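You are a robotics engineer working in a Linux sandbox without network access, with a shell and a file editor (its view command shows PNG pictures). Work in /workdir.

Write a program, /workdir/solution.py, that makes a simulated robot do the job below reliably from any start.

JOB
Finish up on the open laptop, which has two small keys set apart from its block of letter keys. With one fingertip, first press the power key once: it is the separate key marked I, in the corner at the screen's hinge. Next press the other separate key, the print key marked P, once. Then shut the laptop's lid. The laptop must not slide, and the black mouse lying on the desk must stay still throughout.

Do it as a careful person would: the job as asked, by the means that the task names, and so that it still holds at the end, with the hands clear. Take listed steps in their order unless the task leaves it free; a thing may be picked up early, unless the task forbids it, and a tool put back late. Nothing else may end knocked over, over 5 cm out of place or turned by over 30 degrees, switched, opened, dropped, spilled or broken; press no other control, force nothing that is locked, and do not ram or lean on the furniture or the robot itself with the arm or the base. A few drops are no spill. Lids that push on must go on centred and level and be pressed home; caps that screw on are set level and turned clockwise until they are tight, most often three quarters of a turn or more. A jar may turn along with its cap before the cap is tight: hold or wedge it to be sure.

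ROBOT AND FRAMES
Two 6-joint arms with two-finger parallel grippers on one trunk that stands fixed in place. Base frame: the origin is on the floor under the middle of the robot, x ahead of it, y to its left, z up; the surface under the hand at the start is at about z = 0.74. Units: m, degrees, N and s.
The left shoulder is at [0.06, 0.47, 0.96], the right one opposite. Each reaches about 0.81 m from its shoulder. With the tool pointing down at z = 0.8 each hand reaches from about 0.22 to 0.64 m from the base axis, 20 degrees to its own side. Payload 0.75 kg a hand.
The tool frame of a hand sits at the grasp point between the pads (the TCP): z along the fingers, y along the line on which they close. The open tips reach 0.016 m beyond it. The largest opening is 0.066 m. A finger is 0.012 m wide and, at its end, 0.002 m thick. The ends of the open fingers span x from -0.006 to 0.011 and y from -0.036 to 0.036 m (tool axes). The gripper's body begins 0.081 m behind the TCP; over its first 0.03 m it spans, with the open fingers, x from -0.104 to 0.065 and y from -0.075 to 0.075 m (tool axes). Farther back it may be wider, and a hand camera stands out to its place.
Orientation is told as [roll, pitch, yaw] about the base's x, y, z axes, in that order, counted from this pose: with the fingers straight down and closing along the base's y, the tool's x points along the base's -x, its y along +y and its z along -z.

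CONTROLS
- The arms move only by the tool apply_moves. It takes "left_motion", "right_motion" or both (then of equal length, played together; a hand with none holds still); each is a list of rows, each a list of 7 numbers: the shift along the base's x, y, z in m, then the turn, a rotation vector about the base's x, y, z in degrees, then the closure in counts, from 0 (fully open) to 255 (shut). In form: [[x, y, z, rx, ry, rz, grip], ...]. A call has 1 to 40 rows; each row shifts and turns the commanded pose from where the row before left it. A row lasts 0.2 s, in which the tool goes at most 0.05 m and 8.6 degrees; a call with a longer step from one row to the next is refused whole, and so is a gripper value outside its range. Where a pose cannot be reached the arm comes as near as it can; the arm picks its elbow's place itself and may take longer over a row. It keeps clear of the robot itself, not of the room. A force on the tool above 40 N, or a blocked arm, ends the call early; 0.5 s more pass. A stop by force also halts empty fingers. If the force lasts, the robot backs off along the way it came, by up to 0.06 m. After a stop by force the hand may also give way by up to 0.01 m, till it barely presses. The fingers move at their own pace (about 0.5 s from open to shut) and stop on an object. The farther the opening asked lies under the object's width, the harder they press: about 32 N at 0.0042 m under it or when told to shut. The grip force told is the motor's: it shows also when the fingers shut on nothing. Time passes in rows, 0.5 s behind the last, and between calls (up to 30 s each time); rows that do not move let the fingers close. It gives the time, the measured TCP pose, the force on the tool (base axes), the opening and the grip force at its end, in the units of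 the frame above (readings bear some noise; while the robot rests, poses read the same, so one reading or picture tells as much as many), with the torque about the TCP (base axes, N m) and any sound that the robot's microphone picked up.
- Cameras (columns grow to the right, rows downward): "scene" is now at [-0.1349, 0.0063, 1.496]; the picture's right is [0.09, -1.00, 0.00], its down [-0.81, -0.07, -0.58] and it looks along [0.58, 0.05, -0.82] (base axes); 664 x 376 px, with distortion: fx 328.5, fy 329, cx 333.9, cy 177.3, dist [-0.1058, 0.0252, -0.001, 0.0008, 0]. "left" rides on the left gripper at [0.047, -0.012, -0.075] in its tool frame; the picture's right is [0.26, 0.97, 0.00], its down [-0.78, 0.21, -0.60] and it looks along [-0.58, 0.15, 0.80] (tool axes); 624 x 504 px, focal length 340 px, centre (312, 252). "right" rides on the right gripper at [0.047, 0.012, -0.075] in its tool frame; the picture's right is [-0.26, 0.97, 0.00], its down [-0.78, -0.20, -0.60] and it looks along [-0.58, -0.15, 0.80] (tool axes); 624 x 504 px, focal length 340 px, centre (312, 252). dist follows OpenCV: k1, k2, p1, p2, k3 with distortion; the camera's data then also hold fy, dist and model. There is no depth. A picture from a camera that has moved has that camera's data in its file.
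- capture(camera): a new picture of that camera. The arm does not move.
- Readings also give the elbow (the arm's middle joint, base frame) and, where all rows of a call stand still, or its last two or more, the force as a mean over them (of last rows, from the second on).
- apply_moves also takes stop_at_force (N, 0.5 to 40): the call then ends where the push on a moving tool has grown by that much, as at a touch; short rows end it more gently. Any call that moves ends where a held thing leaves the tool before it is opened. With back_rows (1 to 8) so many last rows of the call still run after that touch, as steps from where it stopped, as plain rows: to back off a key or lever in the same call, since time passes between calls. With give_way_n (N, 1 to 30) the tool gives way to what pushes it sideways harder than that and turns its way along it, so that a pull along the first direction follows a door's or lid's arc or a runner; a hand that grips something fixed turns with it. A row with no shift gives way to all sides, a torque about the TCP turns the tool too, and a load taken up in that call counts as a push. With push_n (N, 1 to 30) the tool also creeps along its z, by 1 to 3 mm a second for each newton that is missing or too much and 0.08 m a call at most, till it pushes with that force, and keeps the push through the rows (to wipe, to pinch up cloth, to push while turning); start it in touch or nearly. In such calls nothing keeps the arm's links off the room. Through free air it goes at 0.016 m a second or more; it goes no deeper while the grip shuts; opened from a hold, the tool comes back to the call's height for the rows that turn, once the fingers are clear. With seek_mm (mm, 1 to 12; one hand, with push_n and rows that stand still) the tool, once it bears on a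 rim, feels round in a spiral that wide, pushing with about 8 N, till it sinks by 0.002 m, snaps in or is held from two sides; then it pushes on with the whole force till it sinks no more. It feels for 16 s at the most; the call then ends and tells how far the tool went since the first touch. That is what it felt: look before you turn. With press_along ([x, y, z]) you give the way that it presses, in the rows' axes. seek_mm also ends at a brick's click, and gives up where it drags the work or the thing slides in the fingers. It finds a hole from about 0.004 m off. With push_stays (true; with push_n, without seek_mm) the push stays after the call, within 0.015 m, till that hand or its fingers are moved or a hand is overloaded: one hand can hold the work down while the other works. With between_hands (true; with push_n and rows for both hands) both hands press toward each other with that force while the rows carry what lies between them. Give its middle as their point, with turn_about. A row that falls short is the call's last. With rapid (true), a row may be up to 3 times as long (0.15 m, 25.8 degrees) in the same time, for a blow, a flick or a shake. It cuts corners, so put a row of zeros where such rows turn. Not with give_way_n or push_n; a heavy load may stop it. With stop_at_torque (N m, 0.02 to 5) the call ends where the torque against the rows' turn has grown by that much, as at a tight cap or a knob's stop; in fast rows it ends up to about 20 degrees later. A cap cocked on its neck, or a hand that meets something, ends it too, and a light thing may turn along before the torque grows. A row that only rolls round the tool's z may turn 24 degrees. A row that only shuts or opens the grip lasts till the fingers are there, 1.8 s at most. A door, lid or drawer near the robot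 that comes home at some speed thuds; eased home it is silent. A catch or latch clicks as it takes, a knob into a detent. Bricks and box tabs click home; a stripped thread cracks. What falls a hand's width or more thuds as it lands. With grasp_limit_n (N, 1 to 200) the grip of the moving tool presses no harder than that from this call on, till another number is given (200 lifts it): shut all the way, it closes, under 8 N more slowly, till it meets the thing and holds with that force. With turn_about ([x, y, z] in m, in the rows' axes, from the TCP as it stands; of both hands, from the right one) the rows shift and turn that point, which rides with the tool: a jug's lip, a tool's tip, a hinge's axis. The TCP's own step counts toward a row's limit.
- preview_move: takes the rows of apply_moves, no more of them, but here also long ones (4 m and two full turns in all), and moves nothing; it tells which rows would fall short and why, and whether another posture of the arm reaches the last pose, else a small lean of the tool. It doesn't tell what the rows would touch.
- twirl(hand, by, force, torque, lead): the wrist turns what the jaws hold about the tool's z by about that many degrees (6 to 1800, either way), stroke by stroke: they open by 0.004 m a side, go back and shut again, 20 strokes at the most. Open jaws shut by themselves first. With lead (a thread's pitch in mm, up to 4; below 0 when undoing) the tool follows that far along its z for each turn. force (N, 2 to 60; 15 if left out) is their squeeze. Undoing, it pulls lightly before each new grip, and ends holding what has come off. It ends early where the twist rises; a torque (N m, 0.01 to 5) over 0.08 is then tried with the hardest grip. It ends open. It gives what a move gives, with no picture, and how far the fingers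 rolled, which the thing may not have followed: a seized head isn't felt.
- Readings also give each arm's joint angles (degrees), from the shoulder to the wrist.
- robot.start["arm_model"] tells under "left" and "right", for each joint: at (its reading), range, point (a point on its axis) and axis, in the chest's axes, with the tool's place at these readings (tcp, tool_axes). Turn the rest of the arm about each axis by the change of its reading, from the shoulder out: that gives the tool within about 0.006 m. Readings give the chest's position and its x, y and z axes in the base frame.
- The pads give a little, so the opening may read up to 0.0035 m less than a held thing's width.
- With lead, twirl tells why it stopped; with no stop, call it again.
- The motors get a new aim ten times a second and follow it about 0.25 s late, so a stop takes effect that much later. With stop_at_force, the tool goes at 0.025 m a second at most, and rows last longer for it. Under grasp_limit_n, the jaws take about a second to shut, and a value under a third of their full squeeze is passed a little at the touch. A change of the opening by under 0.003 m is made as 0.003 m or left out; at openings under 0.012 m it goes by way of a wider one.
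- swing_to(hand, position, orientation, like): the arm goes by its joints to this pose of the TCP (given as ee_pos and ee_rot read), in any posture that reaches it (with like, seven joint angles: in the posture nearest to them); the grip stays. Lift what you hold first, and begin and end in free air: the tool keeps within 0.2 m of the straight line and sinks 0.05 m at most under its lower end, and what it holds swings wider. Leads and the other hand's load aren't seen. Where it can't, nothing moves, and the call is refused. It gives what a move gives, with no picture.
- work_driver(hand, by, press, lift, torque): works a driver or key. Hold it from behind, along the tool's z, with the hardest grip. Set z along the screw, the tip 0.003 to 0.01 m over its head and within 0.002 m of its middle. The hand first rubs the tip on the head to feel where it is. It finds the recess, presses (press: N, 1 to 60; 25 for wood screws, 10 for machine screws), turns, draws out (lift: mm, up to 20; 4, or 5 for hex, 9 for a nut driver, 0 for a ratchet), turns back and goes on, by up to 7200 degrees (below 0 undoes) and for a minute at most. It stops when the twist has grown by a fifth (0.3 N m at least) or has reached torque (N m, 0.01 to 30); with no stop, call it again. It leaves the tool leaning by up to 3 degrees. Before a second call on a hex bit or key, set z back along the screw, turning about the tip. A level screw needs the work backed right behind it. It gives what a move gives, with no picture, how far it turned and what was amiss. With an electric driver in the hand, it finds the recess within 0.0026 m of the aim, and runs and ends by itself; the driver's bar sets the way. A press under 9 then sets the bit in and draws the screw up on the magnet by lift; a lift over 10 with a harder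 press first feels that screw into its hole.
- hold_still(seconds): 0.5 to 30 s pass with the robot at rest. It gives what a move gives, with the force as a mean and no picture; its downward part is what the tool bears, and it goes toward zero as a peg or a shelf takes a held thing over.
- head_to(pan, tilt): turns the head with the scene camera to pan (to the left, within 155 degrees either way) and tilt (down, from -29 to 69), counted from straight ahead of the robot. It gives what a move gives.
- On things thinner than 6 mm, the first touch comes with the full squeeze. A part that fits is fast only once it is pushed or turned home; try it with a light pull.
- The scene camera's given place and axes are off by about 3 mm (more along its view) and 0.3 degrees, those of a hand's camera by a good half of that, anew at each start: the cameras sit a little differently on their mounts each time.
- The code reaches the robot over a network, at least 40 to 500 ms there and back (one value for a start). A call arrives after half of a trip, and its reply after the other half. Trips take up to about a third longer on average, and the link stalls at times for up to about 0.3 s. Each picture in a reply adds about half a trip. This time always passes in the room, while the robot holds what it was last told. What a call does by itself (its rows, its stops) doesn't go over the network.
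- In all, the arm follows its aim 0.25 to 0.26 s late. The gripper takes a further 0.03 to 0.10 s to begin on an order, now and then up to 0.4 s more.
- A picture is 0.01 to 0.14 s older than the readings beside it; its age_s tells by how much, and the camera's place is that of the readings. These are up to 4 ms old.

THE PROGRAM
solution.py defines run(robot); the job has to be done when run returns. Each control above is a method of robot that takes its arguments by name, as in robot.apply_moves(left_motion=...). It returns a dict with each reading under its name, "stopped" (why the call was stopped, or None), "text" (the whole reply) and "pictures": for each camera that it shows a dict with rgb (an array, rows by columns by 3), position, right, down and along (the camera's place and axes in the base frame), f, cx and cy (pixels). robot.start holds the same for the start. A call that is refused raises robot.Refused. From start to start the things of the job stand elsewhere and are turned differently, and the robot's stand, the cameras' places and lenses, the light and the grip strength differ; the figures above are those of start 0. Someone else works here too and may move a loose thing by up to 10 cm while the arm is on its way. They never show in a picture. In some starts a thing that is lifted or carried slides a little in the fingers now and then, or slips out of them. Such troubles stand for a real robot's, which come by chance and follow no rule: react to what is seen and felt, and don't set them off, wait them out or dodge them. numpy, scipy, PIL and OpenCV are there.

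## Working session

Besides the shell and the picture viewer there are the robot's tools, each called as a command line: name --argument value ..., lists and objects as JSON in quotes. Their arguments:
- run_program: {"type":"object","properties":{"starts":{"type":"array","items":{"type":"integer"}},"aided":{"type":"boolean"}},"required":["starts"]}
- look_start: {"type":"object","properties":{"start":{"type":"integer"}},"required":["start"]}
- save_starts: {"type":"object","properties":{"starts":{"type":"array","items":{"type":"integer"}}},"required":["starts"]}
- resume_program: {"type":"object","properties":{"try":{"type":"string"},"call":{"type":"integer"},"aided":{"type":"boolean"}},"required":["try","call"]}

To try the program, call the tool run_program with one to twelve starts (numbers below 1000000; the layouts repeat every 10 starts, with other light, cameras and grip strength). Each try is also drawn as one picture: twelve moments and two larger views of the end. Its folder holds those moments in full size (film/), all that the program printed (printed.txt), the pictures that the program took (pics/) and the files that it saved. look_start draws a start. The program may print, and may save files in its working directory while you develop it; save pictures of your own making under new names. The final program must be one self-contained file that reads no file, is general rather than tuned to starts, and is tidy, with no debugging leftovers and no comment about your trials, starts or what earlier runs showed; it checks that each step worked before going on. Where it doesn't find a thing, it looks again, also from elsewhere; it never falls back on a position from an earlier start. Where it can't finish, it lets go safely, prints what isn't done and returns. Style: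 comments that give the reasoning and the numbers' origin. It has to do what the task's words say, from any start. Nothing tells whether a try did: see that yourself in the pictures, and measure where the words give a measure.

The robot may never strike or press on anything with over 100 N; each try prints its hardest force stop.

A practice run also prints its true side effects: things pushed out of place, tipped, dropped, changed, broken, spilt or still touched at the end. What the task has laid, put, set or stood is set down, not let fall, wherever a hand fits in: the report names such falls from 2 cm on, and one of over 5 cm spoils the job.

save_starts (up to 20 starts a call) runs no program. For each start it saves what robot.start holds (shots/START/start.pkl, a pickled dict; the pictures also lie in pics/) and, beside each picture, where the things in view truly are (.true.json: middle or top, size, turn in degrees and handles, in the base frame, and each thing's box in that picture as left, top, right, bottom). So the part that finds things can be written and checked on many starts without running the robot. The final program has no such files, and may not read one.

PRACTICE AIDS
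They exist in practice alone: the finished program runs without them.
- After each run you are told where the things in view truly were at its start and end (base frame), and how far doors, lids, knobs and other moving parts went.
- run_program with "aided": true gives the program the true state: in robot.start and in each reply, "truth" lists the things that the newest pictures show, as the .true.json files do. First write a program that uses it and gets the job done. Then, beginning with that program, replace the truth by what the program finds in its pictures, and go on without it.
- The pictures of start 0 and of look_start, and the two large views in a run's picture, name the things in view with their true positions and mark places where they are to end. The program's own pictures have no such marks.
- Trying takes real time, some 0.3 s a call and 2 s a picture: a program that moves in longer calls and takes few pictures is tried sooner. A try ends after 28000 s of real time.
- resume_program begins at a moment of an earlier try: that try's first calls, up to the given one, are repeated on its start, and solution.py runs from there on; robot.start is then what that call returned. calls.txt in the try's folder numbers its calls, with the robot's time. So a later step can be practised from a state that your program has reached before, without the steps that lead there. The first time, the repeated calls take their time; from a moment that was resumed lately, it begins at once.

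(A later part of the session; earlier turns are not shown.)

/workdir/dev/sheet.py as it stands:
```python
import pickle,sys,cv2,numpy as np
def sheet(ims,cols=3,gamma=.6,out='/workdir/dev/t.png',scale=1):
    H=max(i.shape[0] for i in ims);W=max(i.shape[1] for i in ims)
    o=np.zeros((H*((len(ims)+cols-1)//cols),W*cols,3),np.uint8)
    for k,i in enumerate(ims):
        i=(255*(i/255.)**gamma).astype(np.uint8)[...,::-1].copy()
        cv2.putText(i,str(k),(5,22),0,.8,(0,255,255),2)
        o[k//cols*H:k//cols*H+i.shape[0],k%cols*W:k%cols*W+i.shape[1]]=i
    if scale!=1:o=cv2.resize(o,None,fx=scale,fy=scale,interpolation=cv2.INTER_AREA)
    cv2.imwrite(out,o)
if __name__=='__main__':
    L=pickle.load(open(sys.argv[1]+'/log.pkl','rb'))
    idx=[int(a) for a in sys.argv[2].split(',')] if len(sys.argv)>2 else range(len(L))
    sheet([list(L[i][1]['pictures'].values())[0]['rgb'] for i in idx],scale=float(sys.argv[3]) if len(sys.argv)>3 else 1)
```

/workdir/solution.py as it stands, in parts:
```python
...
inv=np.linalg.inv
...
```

run_program --starts '[0]' --aided true

```text
start 0: the program ran to its end; ended at 43 s after 47 calls; force stops 0; side effects: none; picture: runs/009_start0/film.png
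truly, at the start (base frame, m): laptop power key middle [0.472, -0.07, 0.759], slid to -0.0 (shut 0.0, open 0.003); laptop print key middle [0.41, -0.07, 0.759], slid to -0.0 (shut 0.0, open 0.003); laptop lid middle [0.524, 0.08, 0.88], turned to 100.2 degrees (shut 0.0, open 105.0); mouse middle [0.397, -0.207, 0.76], turned 130.0 degrees; laptop middle [0.38, 0.08, 0.751], turned -90.0 degrees; desk mat middle [0.38, 0.0, 0.741], turned -90.0 degrees; laptop cord middle [0.513, 0.225, 0.745]
truly, at the end (base frame, m): laptop lid middle [0.379, 0.08, 0.767], turned to -0.0 degrees (shut 0.0, open 105.0); mouse middle [0.398, -0.208, 0.76], turned 131.0 degrees; laptop middle [0.379, 0.08, 0.751], turned -90.0 degrees; desk mat middle [0.38, 0.0, 0.741], turned -90.0 degrees; pattern sheet middle [0.46, -0.015, 0.74], its own corners [[0.562, -0.093, 0.74], [0.568, 0.055, 0.74], [0.358, 0.063, 0.74], [0.352, -0.085, 0.74]], 100% lying open; laptop cord middle [0.513, 0.225, 0.745]; laptop plug middle [0.7, 0.2, 0.761], turned 0.0 degrees
truly, parts that move: laptop power key slides from 0 (shut) to 3 (open) mm: -0 at the start, -0 to -0 on the way, -0 at the end; laptop print key slides from 0 (shut) to 3 (open) mm: -0 at the start, -0 to -0 on the way, -0 at the end; laptop lid turns from 0 (shut) to 105 (open) degrees: 100.2 at the start, -0 to 100.2 on the way, -0 at the end; scanner lid turns from 0 (shut) to 70 (open) degrees: -0 at the start, -0 to -0 on the way, -0 at the end; card reader cancel key slides from 0 (shut) to 3 (open) mm: -0 at the start, -0 to -0 on the way, -0 at the end; card reader seven key slides from 0 (shut) to 3 (open) mm: -0 at the start, -0 to -0 on the way, -0 at the end; card reader four key slides from 0 (shut) to 3 (open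) mm: -0 at the start, -0 to -0 on the way, -0 at the end; card reader one key slides from 0 (shut) to 3 (open) mm: -0 at the start, -0 to -0 on the way, -0 at the end
t_top_z': [0.742, 0.759]}, {'name': 'desk mat', 'centre': [0.38, 0.0, 0.741], 'size': [0.57, 0.295, 0.002], 'yaw': -90.0, 'tilt': 0, 'foot_top_z': [0.74, 0.743]}, {'name': 'pattern sheet', 'centre': [0.46, -0.015, 0.74], 'corners': [[0.358, 0.063, 0.74], [0.352, -0.085, 0.74], [0.562, -0.093, 0.74], [0.568, 0.055, 0.74]], 'top_z': 0.741, 'own_corners': [[0.562, -0.093, 0.74], [0.568, 0.055, 0.74], [0.358, 0.063, 0.74], [0.352, -0.085, 0.74]], 'lies_open': 1.0}, {'name': 'laptop cord', 'centre': [0.513, 0.225, 0.745], 'corners': [[0.372, 0.369, 0.742], [0.319, 0.254, 0.75], [0.629, 0.065, 0.742], [0.7, 0.17, 0.772]], 'top_z': 0.772}, {'name': 'laptop plug', 'centre': [0.7, 0.2, 0.761], 'size': [0.036, 0.04, 0.043], 'yaw': 0.0, 'tilt': 0, 'foot_top_z': [0.74, 0.783]}], 'pictures': {}}
{'stopped': None, 'text': 'every row is in reach', 'every row is in reach': '', 'truth': [{'name': 'laptop power key', 'centre': [0.471, -0.07, 0.759], 'handles': [[0.471, -0.07, 0.762]], 'moves': 'slides', 'axis': [0.0, 0.0, -1.0], 'now': -0.0, 'shut_open': [0.0, 0.003]}, {'name': 'laptop print key', 'centre': [0.409, -0.07, 0.759], 'handles': [[0.409, -0.07, 0.762]], 'moves': 'slides', 'axis': [0.0, 0.0, -1.0], 'now': -0.0, 'shut_open': [0.0, 0.003]}, {'name': 'laptop lid', 'centre': [0.379, 0.08, 0.767], 'handles': [[0.259, 0.08, 0.767]], 'moves': 'turns', 'axis': [0.0, 1.0, 0.0], 'pivot': [0.498, 0.08, 0.764], 'now': -0.0, 'shut_open': [0.0, 105.0]}, {'name': 'mouse', 'centre': [0.398, -0.208, 0.76], 'size': [0.062, 0.103, 0.034], 'yaw': 131.0, 'tilt': 0, 'foot_top_z': [0.743, 0.777]}, {'name': 'laptop', 'centre': [0.379, 0.08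, 0.751], 'size': [0.344, 0.244, 0.016], 'yaw': -90.0, 'tilt': 0, 'foot_top_z': [0.742, 0.759]}, {'name': 'desk mat', 'centre': [0.38, 0.0, 0.741], 'size': [0.57, 0.295, 0.002], 'yaw': -90.0, 'tilt': 0, 'foot_top_z': [0.74, 0.743]}, {'name': 'pattern sheet', 'centre': [0.46, -0.015, 0.74], 'corners': [[0.358, 0.063, 0.74], [0.352, -0.085, 0.74], [0.562, -0.093, 0.74], [0.568, 0.055, 0.74]], 'top_z': 0.741, 'own_corners': [[0.562, -0.093, 0.74], [0.568, 0.055, 0.74], [0.358, 0.063, 0.74], [0.352, -0.085, 0.74]], 'lies_open': 1.0}, {'name': 'laptop cord', 'centre': [0.513, 0.225, 0.745], 'corners': [[0.372, 0.369, 0.742], [0.319, 0.254, 0.75], [0.629, 0.065, 0.742], [0.7, 0.17, 0.772]], 'top_z': 0.772}, {'name': 'laptop plug', 'centre': [0.7, 0.2, 0.761], 'size': [0.036, 0.04, 0.043], 'yaw': 0.0, 'tilt': 0, 'foot_top_z': [0.74, 0.783]}], 'pictures': {}}
```

```bash
cd /workdir; cut -c1-330 runs/009_start0/printed.txt | head -22 | sed 's/head pan.*\[5//' ; python3 dev/sheet.py runs/009_start0 2,3,6,10,14,21 .75
```

```text
r 317 th 104.5 z 307 err [-5.  0. -5.] lid 100.2 [0.38, 0.08] -90.0 [0.397, -0.207] [-19.4, 9.8, -7.3]  None
r 240 th 112.1 z 222 err [ 4. -0. 30.] lid 100.2 [0.38, 0.08] -90.0 [0.396, -0.207] [14.9, -6.5, 21.6]  None
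r 237 th 107.5 z 226 err [ 6. -0. 25.] lid 95.7 [0.379, 0.08] -90.0 [0.396, -0.207] [18.0, -7.8, 19.5]  None
r 231 th 100.5 z 227 err [ 5. -0. 20.] lid 88.9 [0.379, 0.08] -90.0 [0.396, -0.207] [15.8, -6.9, 16.5]  None
r 218 th 92.2 z 218 err [1. 2. 8.] lid 79.5 [0.379, 0.08] -90.0 [0.396, -0.207] [7.0, -1.8, 9.6]  None
r 205 th 84.6 z 204 err [ 3.  3. -5.] lid 71.9 [0.379, 0.08] -90.0 [0.396, -0.207] [13.9, -6.6, 2.1]  None
r 198 th 75.5 z 191 err [  2.   3. -12.] lid 64.9 [0.379, 0.08] -90.0 [0.396, -0.207] [16.8, -8.4, 0.1]  None
r 199 th 67.5 z 184 err [  3.   2. -11.] lid 59.4 [0.379, 0.08] -90.0 [0.396, -0.207] [15.0, -10.0, -0.9]  None
r 202 th 59.1 z 174 err [ 2.  1. -8.] lid 53.3 [0.379, 0.08] -90.0 [0.398, -0.208] [12.7, -10.1, 0.1]  None
r 204 th 50.8 z 158 err [ 1.  2. -8.] lid 46.5 [0.379, 0.08] -90.0 [0.398, -0.208] [12.0, -9.8, -0.8]  None
r 207 th 43.1 z 141 err [ 0.  3. -5.] lid 39.0 [0.379, 0.08] -90.0 [0.398, -0.208] [11.2, -9.2, 0.1]  None
r 213 th 37.4 z 129 err [1. 1. 6.] lid 33.6 [0.379, 0.08] -90.0 [0.398, -0.208] [4.5, -3.0, 6.0]  None
r 214 th 29.8 z 106 err [0. 2. 8.] lid 26.0 [0.379, 0.08] -90.0 [0.398, -0.208] [2.7, -0.6, 6.3]  None
r 213 th 22.0 z 80 err [-0.  1.  8.] lid 18.5 [0.379, 0.08] -90.0 [0.398, -0.208] [3.9, -2.4, 7.5]  None
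r 212 th 13.9 z 51 err [0. 1. 7.] lid 10.8 [0.379, 0.08] -90.0 [0.398, -0.208] [2.7, -0.2, 5.5]  None
r 212 th 9.8 z 36 err [-0.  3.  7.] lid 6.6 [0.379, 0.08] -90.0 [0.398, -0.208] [-0.6, 1.1, 4.9]  None
r 212 th 6.5 z 24 err [-1.  3.  6.] lid 3.7 [0.379, 0.08] -90.0 [0.398, -0.208] [-0.5, 3.0, 4.8]  None
r 213 th 4.2 z 16 err [-2.  5.  5.] lid 1.5 [0.379, 0.08] -90.0 [0.398, -0.208] [-3.4, 8.3, 4.5]  None
r 214 th 2.6 z 10 err [-3.  6.  6.] lid -0.0 [0.379, 0.08] -90.0 [0.398, -0.208] [-4.0, 8.6, 9.4] heard: thud None
r 213 th 2.6 z 10 err [-3.  6. 13.] lid -0.0 [0.379, 0.08] -90.0 [0.398, -0.208] [-11.7, 19.8, 23.0]  None
r 241 th 26.9 z 109 err [ -5.   6. -11.] lid -0.0 [0.379, 0.08] -90.0 [0.398, -0.208] [-0.6, 0.1, -8.6]  None
{'stopped': None, 'text': 'left hand would fall short: row 1 (row 1: the arm is stretched; short by 0.179 m and 0.0 degrees; no clear posture reaches the last pose from here)', 'left hand would fall short': 'row 1 (row 1: the arm is stretched; short by 0.179 m and 0.0 degrees; no clear posture reaches the last pose from here)', 
```

View /workdir/dev/t.png

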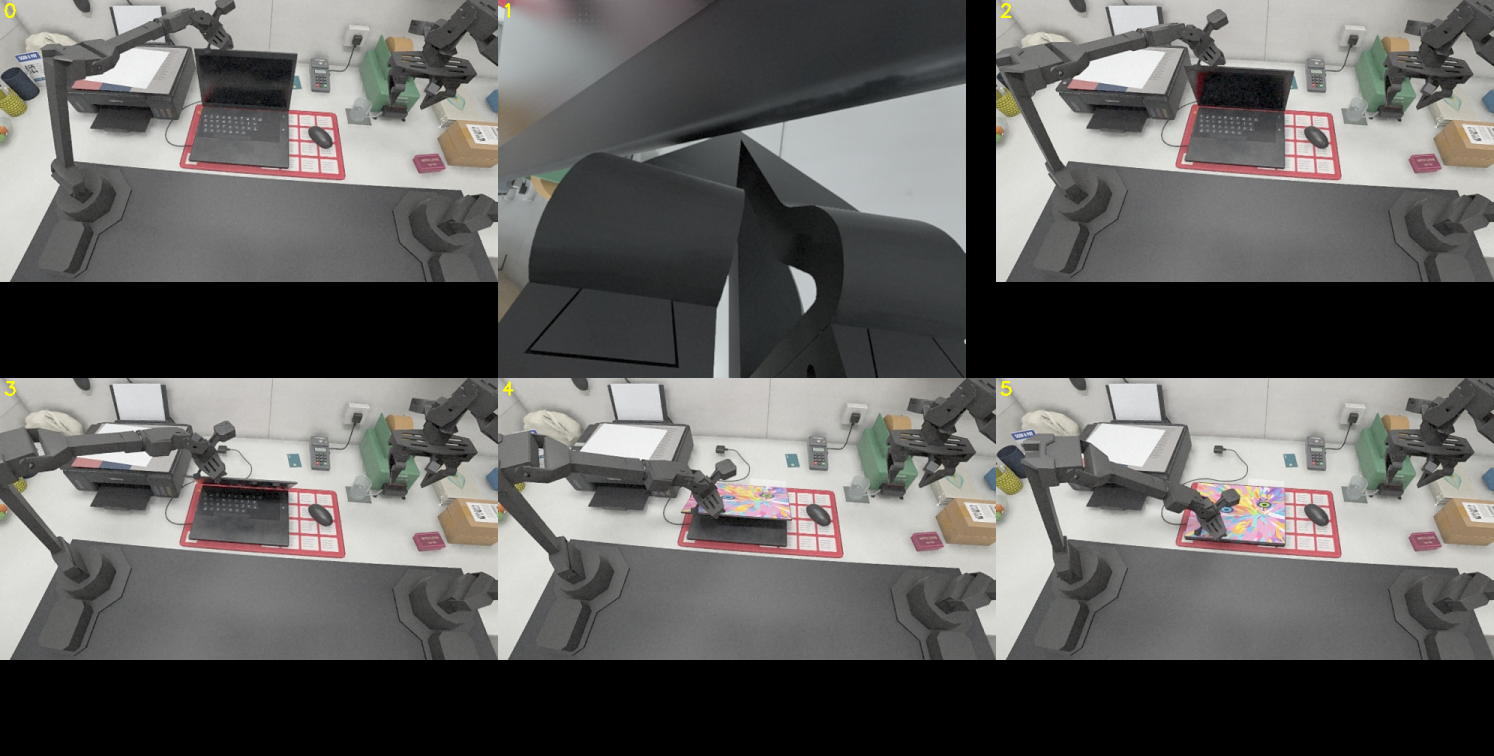

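```bash
cd /workdir; cat > dev/main.py <<'E'
"""Press a laptop's power key, then its print key, then shut its lid.

Poses are 4x4 matrices.  The laptop's frame has its origin in the middle of the
deck, x toward the hinge, y to the user's left and z up.
"""
import cv2
import numpy as np
from numpy.linalg import inv, norm
from scipy.ndimage import map_coordinates
from scipy.optimize import least_squares
from scipy.spatial import cKDTree
from scipy.spatial.transform import Rotation

DECK_Z = 0.759
HALF_DEPTH, HALF_WIDTH = 0.122, 0.172
HINGE = np.array([0.119, 0.0, 0.005])
LID_LENGTH, LID_BACK = 0.240, 0.0075
POWER_KEY = np.array([0.092, -0.150, 0.003])
PRINT_KEY = np.array([0.0303, -0.150, 0.003])
LETTERS = [[0.0733 - 0.022 * row, 0.1486 - 0.0045 * row - 0.0234 * col, -0.001]
           for row, count in enumerate((10, 9, 9, 7)) for col in range(count)]
GLYPHS = np.array(LETTERS + [POWER_KEY, PRINT_KEY])

FINGER = np.array([[5.15, 65.14, 8.35], [8.05, 36.98, 21.85], [-0.18, 34.73, 18.17], [-17.69, 40.92, -12.58]]) / 1000
FINGERTIP = np.array([0.0, 0.034, 0.016])
FINGERS_DOWN = np.diag([-1.0, 1.0, -1.0])
UP = np.array([0.0, 0.0, 1.0])
PUSH_RADIUS = 0.205


class Trouble(Exception):
    """A step did not work and cannot be put right."""


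class LostSight(Exception):
    """The laptop is not where it was last seen."""


# ---------------------------------------------------------------- geometry

def pose(rotation=np.eye(3), position=(0, 0, 0)):
    matrix = np.eye(4)
    matrix[:3, :3], matrix[:3, 3] = rotation, position
    return matrix


def turn(axes, degrees):
    return Rotation.from_euler(axes, degrees, degrees=True).as_matrix()


def spin(vector):
    return Rotation.from_rotvec(vector).as_matrix()


def carry(frame, points):
    return np.asarray(points, float) @ frame[:3, :3].T + frame[:3, 3]


def shifted(frame, shift):
    return pose(frame[:3, :3], frame[:3, 3] + shift)


def placed(rotation, point, where):
    """The pose of that rotation which puts the tool's `point` at `where`."""
    return pose(rotation, where - rotation @ point)


def on_lid(angle, radius, y=0.0, behind=LID_BACK):
    """A point of the lid's back, in the laptop's frame; angle 0 is shut."""
    c, s = np.cos(np.radians(angle)), np.sin(np.radians(angle))
    return HINGE + [behind * s - radius * c, y, behind * c + radius * s]


# ---------------------------------------------------------------- pictures

def camera_pose(picture):
    axes = np.array([picture["right"], picture["down"], picture["along"]]).T
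    return pose(Rotation.from_matrix(axes).as_matrix(), picture["position"])


def project(picture, camera, points):
    local = carry(inv(camera), points)
    depth = np.maximum(local[..., 2], 1e-3)
    x, y = np.clip(local[..., 0] / depth, -2, 2), np.clip(local[..., 1] / depth, -2, 2)
    k1, k2, p1, p2, k3 = picture.get("dist", (0,) * 5)
    r2 = x * x + y * y
    k = 1 + r2 * (k1 + r2 * (k2 + r2 * k3))
    u = x * k + 2 * p1 * x * y + p2 * (r2 + 2 * x * x)
    v = y * k + 2 * p2 * x * y + p1 * (r2 + 2 * y * y)
    return np.stack([picture["f"] * u + picture["cx"] - 0.5,
                     picture.get("fy", picture["f"]) * v + picture["cy"] - 0.5], -1)


def plan_view(picture, camera, image, xs, ys):
    x, y = np.meshgrid(xs, ys, indexing="ij")
    pixels = project(picture, camera, np.stack([x, y, 0 * x], -1)).astype(np.float32)
    return cv2.remap(image.astype(np.float32), pixels[..., 0], pixels[..., 1], cv2.INTER_LINEAR)


def brightness(picture):
    return np.log(picture["rgb"].max(2).astype(np.float32) + 20)


def sample(image, pixels):
    return map_coordinates(image, [pixels[..., 1], pixels[..., 0]], order=1, cval=np.nan)


def search_desk(picture, around, span, yaws, cell):
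    xs = np.arange(-HALF_DEPTH - 0.03, HALF_DEPTH - 0.005, cell)
    ys = np.arange(-HALF_WIDTH - 0.02, HALF_WIDTH + 0.02, cell)
    x, y = np.meshgrid(xs, ys, indexing="ij")

    def detail(image):
        return cv2.GaussianBlur(image, (0, 0), 0.002 / cell) - cv2.GaussianBlur(image, (0, 0), 0.009 / cell)

    outside = np.maximum(-HALF_DEPTH - 0.007 - x, abs(y) - HALF_WIDTH)
    slab = np.clip(outside / cell + 0.5, 0, 1).astype(np.float32)
    dots = sum(np.exp(-((x - gx) ** 2 + (y - gy) ** 2) / (2 * 0.004 ** 2)) for gx, gy, _ in GLYPHS)
    (top, bottom), (left, right) = np.searchsorted(xs, [-0.01, 0.09]), np.searchsorted(ys, [-0.16, 0.16])
    dots = detail(dots.astype(np.float32))[top:bottom, left:right]

    n = int(span / cell)
    wide_x, wide_y = (v[0] + cell * np.arange(-n, len(v) + n) for v in (xs, ys))
    image, found = brightness(picture), []
    for yaw in yaws:
        frame = pose(turn("z", yaw), around)
        plan = plan_view(picture, inv(frame) @ camera_pose(picture), image, wide_x, wide_y)
        block = detail(plan)[top:bottom + 2 * n, left:right + 2 * n]
        score = (cv2.matchTemplate(plan, slab, cv2.TM_CCOEFF_NORMED)
                 + cv2.matchTemplate(block, dots, cv2.TM_CCOEFF_NORMED)) / 2
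        row, col = np.unravel_index(score.argmax(), score.shape)
        found.append((score.max(), yaw, frame @ pose(position=[(row - n) * cell, (col - n) * cell, 0])))
    return max(found, key=lambda entry: entry[0])


def open_laptop_in(picture):
    _, yaw, frame = search_desk(picture, [0.42, 0.0, DECK_Z], 0.35, range(-45, 46, 3), 0.004)
    score, _, frame = search_desk(picture, frame[:3, 3], 0.012, yaw + np.arange(-2.5, 2.6, 0.5), 0.001)
    note('scene', score, frame[:3, 3], yaw)
    return frame if score > 0.65 else None


def lid_angle_in(picture, camera, angles, ys, clear=None, signed=True):
    image = brightness(picture)
    if clear is not None:
        image[~clear] = np.nan
    scores = []
    for angle in angles:
        edge, beyond, within = (project(picture, camera, [on_lid(a, r, y) for y in ys])
                                for a, r in ((angle, LID_LENGTH), (angle + 1, LID_LENGTH), (angle, 0.0)))
        along = (edge[-1] - edge[0]) / norm(edge[-1] - edge[0])
        across = np.array([along[1], -along[0]])
        across *= 1.5 * np.sign(across @ (beyond - edge).mean(0))
        step = sample(image, edge + across) - sample(image, edge - across)
        scores.append(np.nan_to_num(np.clip(step, -0.6, 0.6)).mean())
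    return angles[np.argmax(scores)], max(scores)


def finger_outlines(picture, mount):
    return [project(picture, mount, FINGER * [1, side, 1]) for side in (-1, 1)]


def clear_of_fingers(picture, mount):
    mask = np.zeros(picture["rgb"].shape[:2], np.uint8)
    for upper, a, b, lower in finger_outlines(picture, mount):
        corners = np.array([a + 20 * (upper - a), a, b, b + 20 * (lower - b)]).astype(np.int32)
        cv2.fillPoly(mask, [corners], 1)
    return cv2.dilate(mask, np.ones((11, 11), np.uint8)) == 0


def fit_mount(pictures, mount):
    return mount


def find_marks(picture, camera, clear, margin):
    cell = 0.0005
    xs = np.arange(-0.01 - margin, 0.105 + margin, cell)
    ys = np.arange(-0.165 - margin, 0.165 + margin, cell)
    grey = cv2.GaussianBlur(plan_view(picture, camera, picture["rgb"].mean(2), xs, ys), (0, 0), 0.8)
    seen = cv2.erode(plan_view(picture, camera, clear, xs, ys), np.ones((3, 3), np.uint8)) > 0.99
    ground = cv2.blur(cv2.morphologyEx(grey, cv2.MORPH_OPEN, np.ones((17, 17), np.uint8)), (5, 5))
    lift = (grey - ground) / (ground + 15)
    _, labels, boxes, _ = cv2.connectedComponentsWithStats((lift > 0.3).astype(np.uint8))
    marks = []
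    for label, (col, row, width, height, area) in enumerate(boxes):
        box = np.s_[row:row + height, col:col + width]
        if label == 0 or not (8 <= height <= 32 and width <= 32 and area >= 12):
            continue
        mark = np.where(labels[box] == label, lift[box], 0)
        if mark.max() < 0.5 or not seen[box][mark > 0].all():
            continue
        rows, cols = np.nonzero(mark > 0.5 * np.percentile(mark[mark > 0], 90))
        marks.append([xs[row] + cell * (rows.min() + rows.max()) / 2,
                      ys[col] + cell * (cols.min() + cols.max()) / 2, 0.0])
    return np.array(marks).reshape(-1, 3)


def pair_glyphs(picture, camera, pixels, gate):
    gap, nearest = cKDTree(pixels).query(project(picture, camera, GLYPHS))
    glyphs = np.nonzero(gap * abs(carry(inv(camera), GLYPHS)[:, 2]) / picture["f"] < gate)[0]
    return glyphs, pixels[nearest[glyphs]]


def fit_camera(picture, start, points, pixels, stiffness):
    def moved(v):
        return pose(spin(v[:3]) @ start[:3, :3], start[:3, 3] + v[3:])

    def misses(v):
        return np.r_[(project(picture, moved(v), points) - pixels).ravel(), stiffness * v[:3]]

    return moved(least_squares(misses, np.zeros(6), loss="soft_l1", x_scale=[1, 1, 1, 0.15, 0.15, 0.15]).x)


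def settle_camera(picture, camera, pixels, stiffness):
    fitted = camera
    for gate in (0.008, 0.005, 0.002):
        glyphs, seen = pair_glyphs(picture, fitted, pixels, gate)
        if len(glyphs) < 4:
            return camera, glyphs[:0]
        fitted = fit_camera(picture, camera, GLYPHS[glyphs], seen, stiffness)
    return fitted, pair_glyphs(picture, fitted, pixels, 0.0015)[0]


def acquire_camera(picture, guess, clear):
    reach = 0.07
    marks = find_marks(picture, guess, clear, reach)
    if len(marks) < 20:
        return None
    tree, trials = cKDTree(marks[:, :2]), []
    for yaw in range(-9, 10, 3):
        model = (GLYPHS @ turn("z", yaw).T)[:, :2]
        shifts = (marks[:, None, :2] - model).reshape(-1, 2)
        shifts = shifts[norm(shifts, axis=1) < reach]
        scores = np.exp(-(tree.query(model + shifts[:, None])[0] / 0.005) ** 2).sum(1)
        trials += [(score, yaw, shift) for score, shift in zip(scores, shifts)]
    pixels, tried = project(picture, guess, marks), []
    for _, yaw, shift in sorted(trials, key=lambda trial: -trial[0]):
        if any(norm(shift - other) < 0.012 for other in tried):
            continue
        tried.append(shift)
        camera, glyphs = settle_camera(picture, inv(pose(turn("z", yaw), [*shift, 0])) @ guess, pixels, 10)
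        if len(glyphs) >= 20 and glyphs[-2] >= len(LETTERS):
            return camera
        if len(tried) == 8:
            break
    return None


def track_camera(picture, guess, clear):
    marks = find_marks(picture, guess, clear, 0.008)
    if len(marks) < 5:
        return None
    camera, glyphs = settle_camera(picture, guess, project(picture, guess, marks), 60)
    note('track', len(marks), len(glyphs), glyphs[-2:])
    return camera if len(glyphs) >= max(5, 0.5 * len(marks)) else None


# ---------------------------------------------------------------- the arms

class Hand:
    def __init__(self, robot, side):
        self.robot, self.side = robot, side
        self.sign = 1 if side == "left" else -1
        self.model = robot.start["arm_model"][side]
        self.shoulder = np.add(self.model["point"][1], robot.start["chest position"])
        self.reading = robot.start
        self.aim = self.measured()
        self.mount = inv(self.measured()) @ camera_pose(robot.start["pictures"][side])
        self.clicks = 0

    def measured(self):
        rotation = turn("xyz", self.reading[f"{self.side}_ee_rot"]) @ FINGERS_DOWN
        return pose(rotation, self.reading[f"{self.side}_ee_pos"])

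    def picture(self):
        reply = self.robot.capture(camera=self.side)
        self.clicks += reply["text"].count("click")
        return reply["pictures"][self.side]

    def move(self, *poses, step=0.03):
        rows = []
        for target in poses:
            shift = target[:3, 3] - self.aim[:3, 3]
            twist = Rotation.from_matrix(target[:3, :3] @ self.aim[:3, :3].T).as_rotvec(degrees=True)
            count = max(1, int(np.ceil(max(norm(shift) / step, norm(twist) / 7.5))))
            rows += [[*(shift / count).tolist(), *(twist / count).tolist(), 0]] * count
            self.aim = target
        for first in range(0, len(rows), 40):
            self.reading = self.robot.apply_moves(**{f"{self.side}_motion": rows[first:first + 40]})
            self.clicks += self.reading["text"].count("click")
            if self.reading["stopped"]:
                self.aim = self.measured()
                raise Trouble(f"the {self.side} arm was stopped: {self.reading['stopped']}")

    def shoulder_axis(self):
        swivel = self.reading[f"{self.side}_joint angles"][0] - self.model["at"][0]
        return spin(np.radians(swivel) * np.array(self.model["axis"][0])) @ self.model["axis"][1]

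    def nod_direction(self):
        way = np.cross(self.shoulder_axis(), carry(self.aim, FINGERTIP) - self.shoulder)
        return way / way[2]

    def nod(self, rise, step):
        axis = self.shoulder_axis()
        angle = rise / np.cross(axis, carry(self.aim, FINGERTIP) - self.shoulder)[2]
        count = int(np.ceil(abs(rise) / step))
        self.move(*(placed(spin(axis * angle * (i + 1) / count), self.shoulder, self.shoulder) @ self.aim
                    for i in range(count)))

    def reaches(self, tool):
        _, shoulder, _, elbow, _, wrist, _ = np.array(self.model["point"])
        centre = carry(tool, [0, 0, -norm(wrist - self.model["tcp"])])
        return norm(centre - self.shoulder) < 0.96 * (norm(elbow - shoulder) + norm(wrist - elbow))

    def park_pose(self, yaw=0):
        return pose(turn("z", yaw) @ FINGERS_DOWN, self.shoulder + [0.18, -0.16 * self.sign, 0.16])

    def park(self):
        yaw = Rotation.from_matrix(self.aim[:3, :3] @ FINGERS_DOWN).as_euler("zyx", degrees=True)[0]
        yaw = (yaw + 135) % 360 - 135 if self.side == "right" else yaw
        raised = shifted(self.aim, UP * max(0.0, 1.08 - self.aim[2, 3]))
        self.move(raised, self.park_pose(yaw / 2), self.park_pose())


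# ---------------------------------------------------------------- the job

def scene_picture(robot):
    return robot.capture(camera="scene")["pictures"]["scene"]


def find_laptop(robot):
    for head in (None, (0, 48), (25, 48), (-25, 48), (0, 35)):
        if head:
            robot.head_to(pan=head[0], tilt=head[1])
        picture = scene_picture(robot)
        laptop = open_laptop_in(picture)
        if laptop is not None:
            angle, score = lid_angle_in(picture, inv(laptop) @ camera_pose(picture), np.arange(70, 112, 0.5), np.linspace(-0.16, 0.16, 40))
            note('lid', angle, score)
            return laptop, angle
    raise Trouble("no open laptop is in sight")


class KeyPresser:
    def __init__(self, hand):
        self.hand = hand
        self.to_laptop = None
        self.laptop = None

    def tip(self):
        return carry(self.to_laptop @ self.read_camera @ inv(self.true_mount), FINGERTIP)

    def look(self, acquire=False):
        picture = self.hand.picture()
        self.read_camera = camera_pose(picture)
        clear = clear_of_fingers(picture, self.true_mount)
        camera = self.to_laptop @ self.read_camera
        before = self.tip()
        if acquire:
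            camera = acquire_camera(picture, camera, clear)
        if camera is not None:
            camera = track_camera(picture, camera, clear)
        if camera is None:
            raise LostSight
        self.to_laptop = camera @ inv(self.read_camera)
        note('tip', self.tip() * 1e3, 'change', (self.tip() - before) * 1e3)

    def steer(self, target):
        self.hand.move(shifted(self.hand.aim, self.laptop[:3, :3] @ (target - self.tip())), step=0.015)
        self.look()

    def approach(self):
        hand = self.hand
        self.laptop, lid = find_laptop(hand.robot)
        self.to_laptop = inv(self.laptop)
        pitch = np.clip(122 - lid, 22, 32)
        self.rotation = self.laptop[:3, :3] @ turn("xy", [12, -pitch]) @ turn("z", 180) @ FINGERS_DOWN
        pictures = [hand.picture()]
        for yaw in (45, 90, 135):
            hand.move(hand.park_pose(yaw))
            pictures.append(hand.picture())
        hand.move(placed(self.rotation, FINGERTIP, carry(self.laptop, POWER_KEY + [-0.07, 0.0, 0.28])),
                  placed(self.rotation, FINGERTIP, carry(self.laptop, POWER_KEY + [-0.05, 0.01, 0.15])))
        self.true_mount = fit_mount(pictures, hand.mount)
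        self.look(acquire=True)

    def press(self, key):
        hand = self.hand
        self.steer(key + [-0.012, 0, 0.075])
        for height in (0.045, 0.025, 0.012):
            slant = self.laptop[:3, :3].T @ hand.nod_direction() * [0.6, 0.6, 1]
            self.steer(key + [0, 0, height] + slant * [1, 1, 0] * 0.012)
        clicks = hand.clicks
        hand.nod(key[2] + 0.003 - self.tip()[2], 0.003)
        for _ in range(14):
            self.look()
            if hand.clicks > clicks:
                break
            hand.nod(-0.001, 0.003)
        hand.nod(-0.002, 0.003)
        self.look()
        note('clicks down', hand.clicks - clicks)
        hand.nod(0.045, 0.012)
        self.look()
        note('clicks all', hand.clicks - clicks)
        hand.move(shifted(hand.aim, UP * 0.07))
        self.look()


def lid_tool(hand, laptop, lean):
    toward = (laptop[:3, :3].T @ (carry(laptop, HINGE) - hand.shoulder))
    axis = np.cross(toward, UP)
    return laptop[:3, :3] @ spin(axis / norm(axis) * np.radians(lean)) @ turn("z", -90 * hand.sign) @ FINGERS_DOWN


def shut_lid(robot, hands):
    laptop, lid = find_laptop(robot)
    hand = min(hands, key=lambda h: norm(h.shoulder - carry(laptop, HINGE)))
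    tip = FINGERTIP * [1, hand.sign, 1]

    def tool(angle, lean, y, radius=PUSH_RADIUS, behind=LID_BACK):
        return placed(lid_tool(hand, laptop, lean), tip, carry(laptop, on_lid(angle, radius, y, behind)))

    def entry(lean, y):
        rotation = lid_tool(hand, laptop, lean)
        edge = carry(laptop, on_lid(lid, LID_LENGTH, y))
        return placed(rotation, tip * [1, 0.4, 1] - [0, 0, 0.035], edge)

    choices = [(lean, hand.sign * y) for lean in (10, 15, 20, 25, 30) for y in (0.04, 0.07, 0.10)]
    lean, y = next((c for c in choices if hand.reaches(shifted(entry(*c), UP * 0.04))), choices[-1])
    note('lean', lean, y)

    def above(height):
        return entry(lean, y) @ pose(position=[0, 0, -height])

    hand.move(shifted(above(0.11), laptop[:3, :3] @ [-0.12, 0, 0]), above(0.11), above(0.07))
    picture = hand.picture()
    seen, score = lid_angle_in(picture, inv(laptop) @ camera_pose(picture), np.arange(lid - 8, lid + 8, 0.1),
                               y - hand.sign * np.linspace(-0.03, 0.12, 60), clear_of_fingers(picture, hand.mount))
    note('lid from hand', seen, score, 'lag', (hand.measured()[:3, 3] - hand.aim[:3, 3]) * 1e3)
    lid = seen
    lag = hand.measured()[:3, 3] - hand.aim[:3, 3]
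    hand.move(shifted(above(0.05), -lag), shifted(above(0), -lag), step=0.012)
    hand.picture()
    start = carry(inv(laptop) @ hand.aim, tip) - HINGE
    start = np.degrees(np.arctan2(start[2], -start[0])) - 2
    note('start', start, 'lag', (hand.measured()[:3, 3] - hand.aim[:3, 3]) * 1e3)
    for chunk in np.array_split(np.arange(start - 2, 4, -2.0), 6):
        hand.move(*(tool(a, lean * np.clip((a - 20) / 70, 0, 1), y) for a in chunk), step=0.02)
        scene_picture(robot)
        t = carry(inv(laptop) @ hand.measured(), tip) - HINGE
        note('arc', chunk[-1], 'r', norm(t[[0, 2]]) * 1e3, np.degrees(np.arctan2(t[2], -t[0])), 'lag', (hand.measured()[:3, 3] - hand.aim[:3, 3]) * 1e3, hand.reading[f"{hand.side}_wrist_force"])
    for _ in range(20):
        before = hand.measured()[2, 3]
        hand.move(shifted(hand.aim, -0.003 * UP), step=0.001)
        force = hand.reading[f"{hand.side}_wrist_force"][2]
        scene_picture(robot)
        note('home', (before - hand.measured()[2, 3]) * 1e3, force, (carry(inv(laptop) @ hand.measured(), tip)[2] - HINGE[2] - LID_BACK) * 1e3)
        if before - hand.measured()[2, 3] < 0.001 and force > 8:
            break
    hand.park()
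    scene_picture(robot)


def run(robot):
    hands = left, right = Hand(robot, "left"), Hand(robot, "right")
    for hand in hands:
        hand.park()
    presser = KeyPresser(right)
    presser.approach()
    presser.press(POWER_KEY)
    presser.press(PRINT_KEY)
    right.park()
    shut_lid(robot, hands)
E
cat > dev/wrap.py <<'E'


# ---- development wrapper
import pickle
np.set_printoptions(precision=1, suppress=True, linewidth=170)
NOTES = []
def note(*a):
    NOTES.append(' '.join(f'{x:.2f}' if isinstance(x, (float, np.floating)) else str(x) for x in a))
class Spy:
    def __init__(s, r):
        s.r = r; s.start = r.start; s.Refused = r.Refused; s.log = []; s.last = r.start
    def __getattr__(s, n):
        def call(**k):
            rep = getattr(s.r, n)(**k)
            heard = [l for l in rep['text'].split('\n') if l.startswith('heard')]
            if heard: note('   ', heard[0], 'call', len(s.log))
            if 'time' in rep: s.last = rep
            if n == 'capture':
                rep['reading'] = {a: b for a, b in s.last.items() if a not in ('pictures', 'truth')}
                s.log.append((k['camera'], rep))
                if 'truth' in rep:
                    T = {t['name']: t for t in rep['truth']}
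                    g = lambda n, k: T.get(n, {}).get(k)
                    note(f"  #{len(s.log)-1} {k['camera']} keys", g('laptop power key', 'now'), g('laptop print key', 'now'), 'lid', g('laptop lid', 'now'), g('laptop', 'centre'), g('mouse', 'centre'))
            return rep
        return call
_run = run
def run(robot):
    spy = Spy(robot)
    try: _run(spy)
    finally:
        pickle.dump(spy.log, open('log.pkl', 'wb')); open('notes.txt', 'w').write('\n'.join(NOTES) + '\n')
E
cat dev/main.py dev/wrap.py > solution.py; python3 -c "import solution"
```

```text
(no output)
```

run_program --starts '[4]' --aided true

```text
start 4: the program crashed; ended at 23 s after 18 calls; force stops 0; side effects: none; picture: runs/010_start4/film.png
truly, at the start (base frame, m): laptop power key middle [0.522, -0.07, 0.759], slid to -0.0 (shut 0.0, open 0.003); laptop print key middle [0.46, -0.07, 0.759], slid to -0.0 (shut 0.0, open 0.003); laptop lid middle [0.574, 0.08, 0.88], turned to 100.2 degrees (shut 0.0, open 105.0); mouse middle [0.501, -0.194, 0.76], turned 63.0 degrees; laptop middle [0.43, 0.08, 0.751], turned -90.0 degrees; desk mat middle [0.43, 0.0, 0.741], turned -90.0 degrees
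truly, at the end (base frame, m): laptop power key middle [0.522, -0.07, 0.759], slid to -0.0 (shut 0.0, open 0.003); laptop print key middle [0.46, -0.07, 0.759], slid to -0.0 (shut 0.0, open 0.003); laptop lid middle [0.574, 0.08, 0.88], turned to 100.2 degrees (shut 0.0, open 105.0); mouse middle [0.501, -0.194, 0.76], turned 63.0 degrees; desk mat middle [0.43, 0.0, 0.741], turned -90.0 degrees; laptop middle [0.43, 0.08, 0.751], turned -90.0 degrees; laptop cord middle [0.563, 0.225, 0.745]; card reader middle [0.77, -0.236, 0.767], turned -90.0 degrees; brush water cup middle [0.565, -0.365, 0.781], turned 0.0 degrees; card reader cord middle [0.83, -0.336, 0.786]
truly, parts that move: laptop power key slides from 0 (shut) to 3 (open) mm: -0 at the start, -0 to -0 on the way, -0 at the end; laptop print key slides from 0 (shut) to 3 (open) mm: -0 at the start, -0 to -0 on the way, -0 at the end; laptop lid turns from 0 (shut) to 105 (open) degrees: 100.2 at the start, 100.2 to 100.2 on the way, 100.2 at the end
Traceback (most recent call last):
  File "solution.py", line 504, in run
    try: _run(spy)
         ~~~~^^^^^
  File "solution.py", line 471, in run
    presser.press(POWER_KEY)
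    ~~~~~~~~~~~~~^^^^^^^^^^^
  File "solution.py", line 392, in press
    self.steer(key + [0, 0, height] + slant * [1, 1, 0] * 0.012)
    ~~~~~~~~~~^^^^^^^^^^^^^^^^^^^^^^^^^^^^^^^^^^^^^^^^^^^^^^^^^^
  File "solution.py", line 370, in steer
    self.look()
    ~~~~~~~~~^^
  File "solution.py", line 364, in look
    raise LostSight
<run_path>.LostSight
```

```bash
cd /workdir; d=$(ls -d runs/*|tail -1); echo $d; grep -v '^track' $d/notes.txt | sed 's/\[0.43, 0.08, 0.75.\] \[0.501, -0.194, 0.76\]//; s/right keys//' | cut -c1-120 | paste -sd'|' | sed 's/|  #/\n#/g; s/  */ /g'
```

```text
runs/010_start4
 #0 scene keys -0.00 -0.00 lid 100.20 None [0.501, -0.194, 0.76]|scene 0.89 [0.4 0.1 0.8] 0|lid 96.50 0.60
#1 None None lid 100.20 None [0.501, -0.194, 0.76]
#2 -0.00 -0.00 lid 100.20 None [0.501, -0.194, 0.76]
#3 None None lid 100.20 None [0.501, -0.194, 0.76]
#4 None -0.00 lid 100.20 None [0.501, -0.194, 0.76]
#5 -0.00 -0.00 lid 100.20 |tip [ 40.3 -156.7 154.1] change [ 3.7 -14.6 -5.3]
#6 -0.00 -0.00 lid 100.20 |tip [ 77.1 -155.1 74.7] change [5.6 0.1 3.1]
#7 -0.00 -0.00 lid 100.20 |tip [ 94.6 -147.7 45. ] change [2. 0.8 1.1]
#8 -0.00 -0.00 lid 100.20 
```

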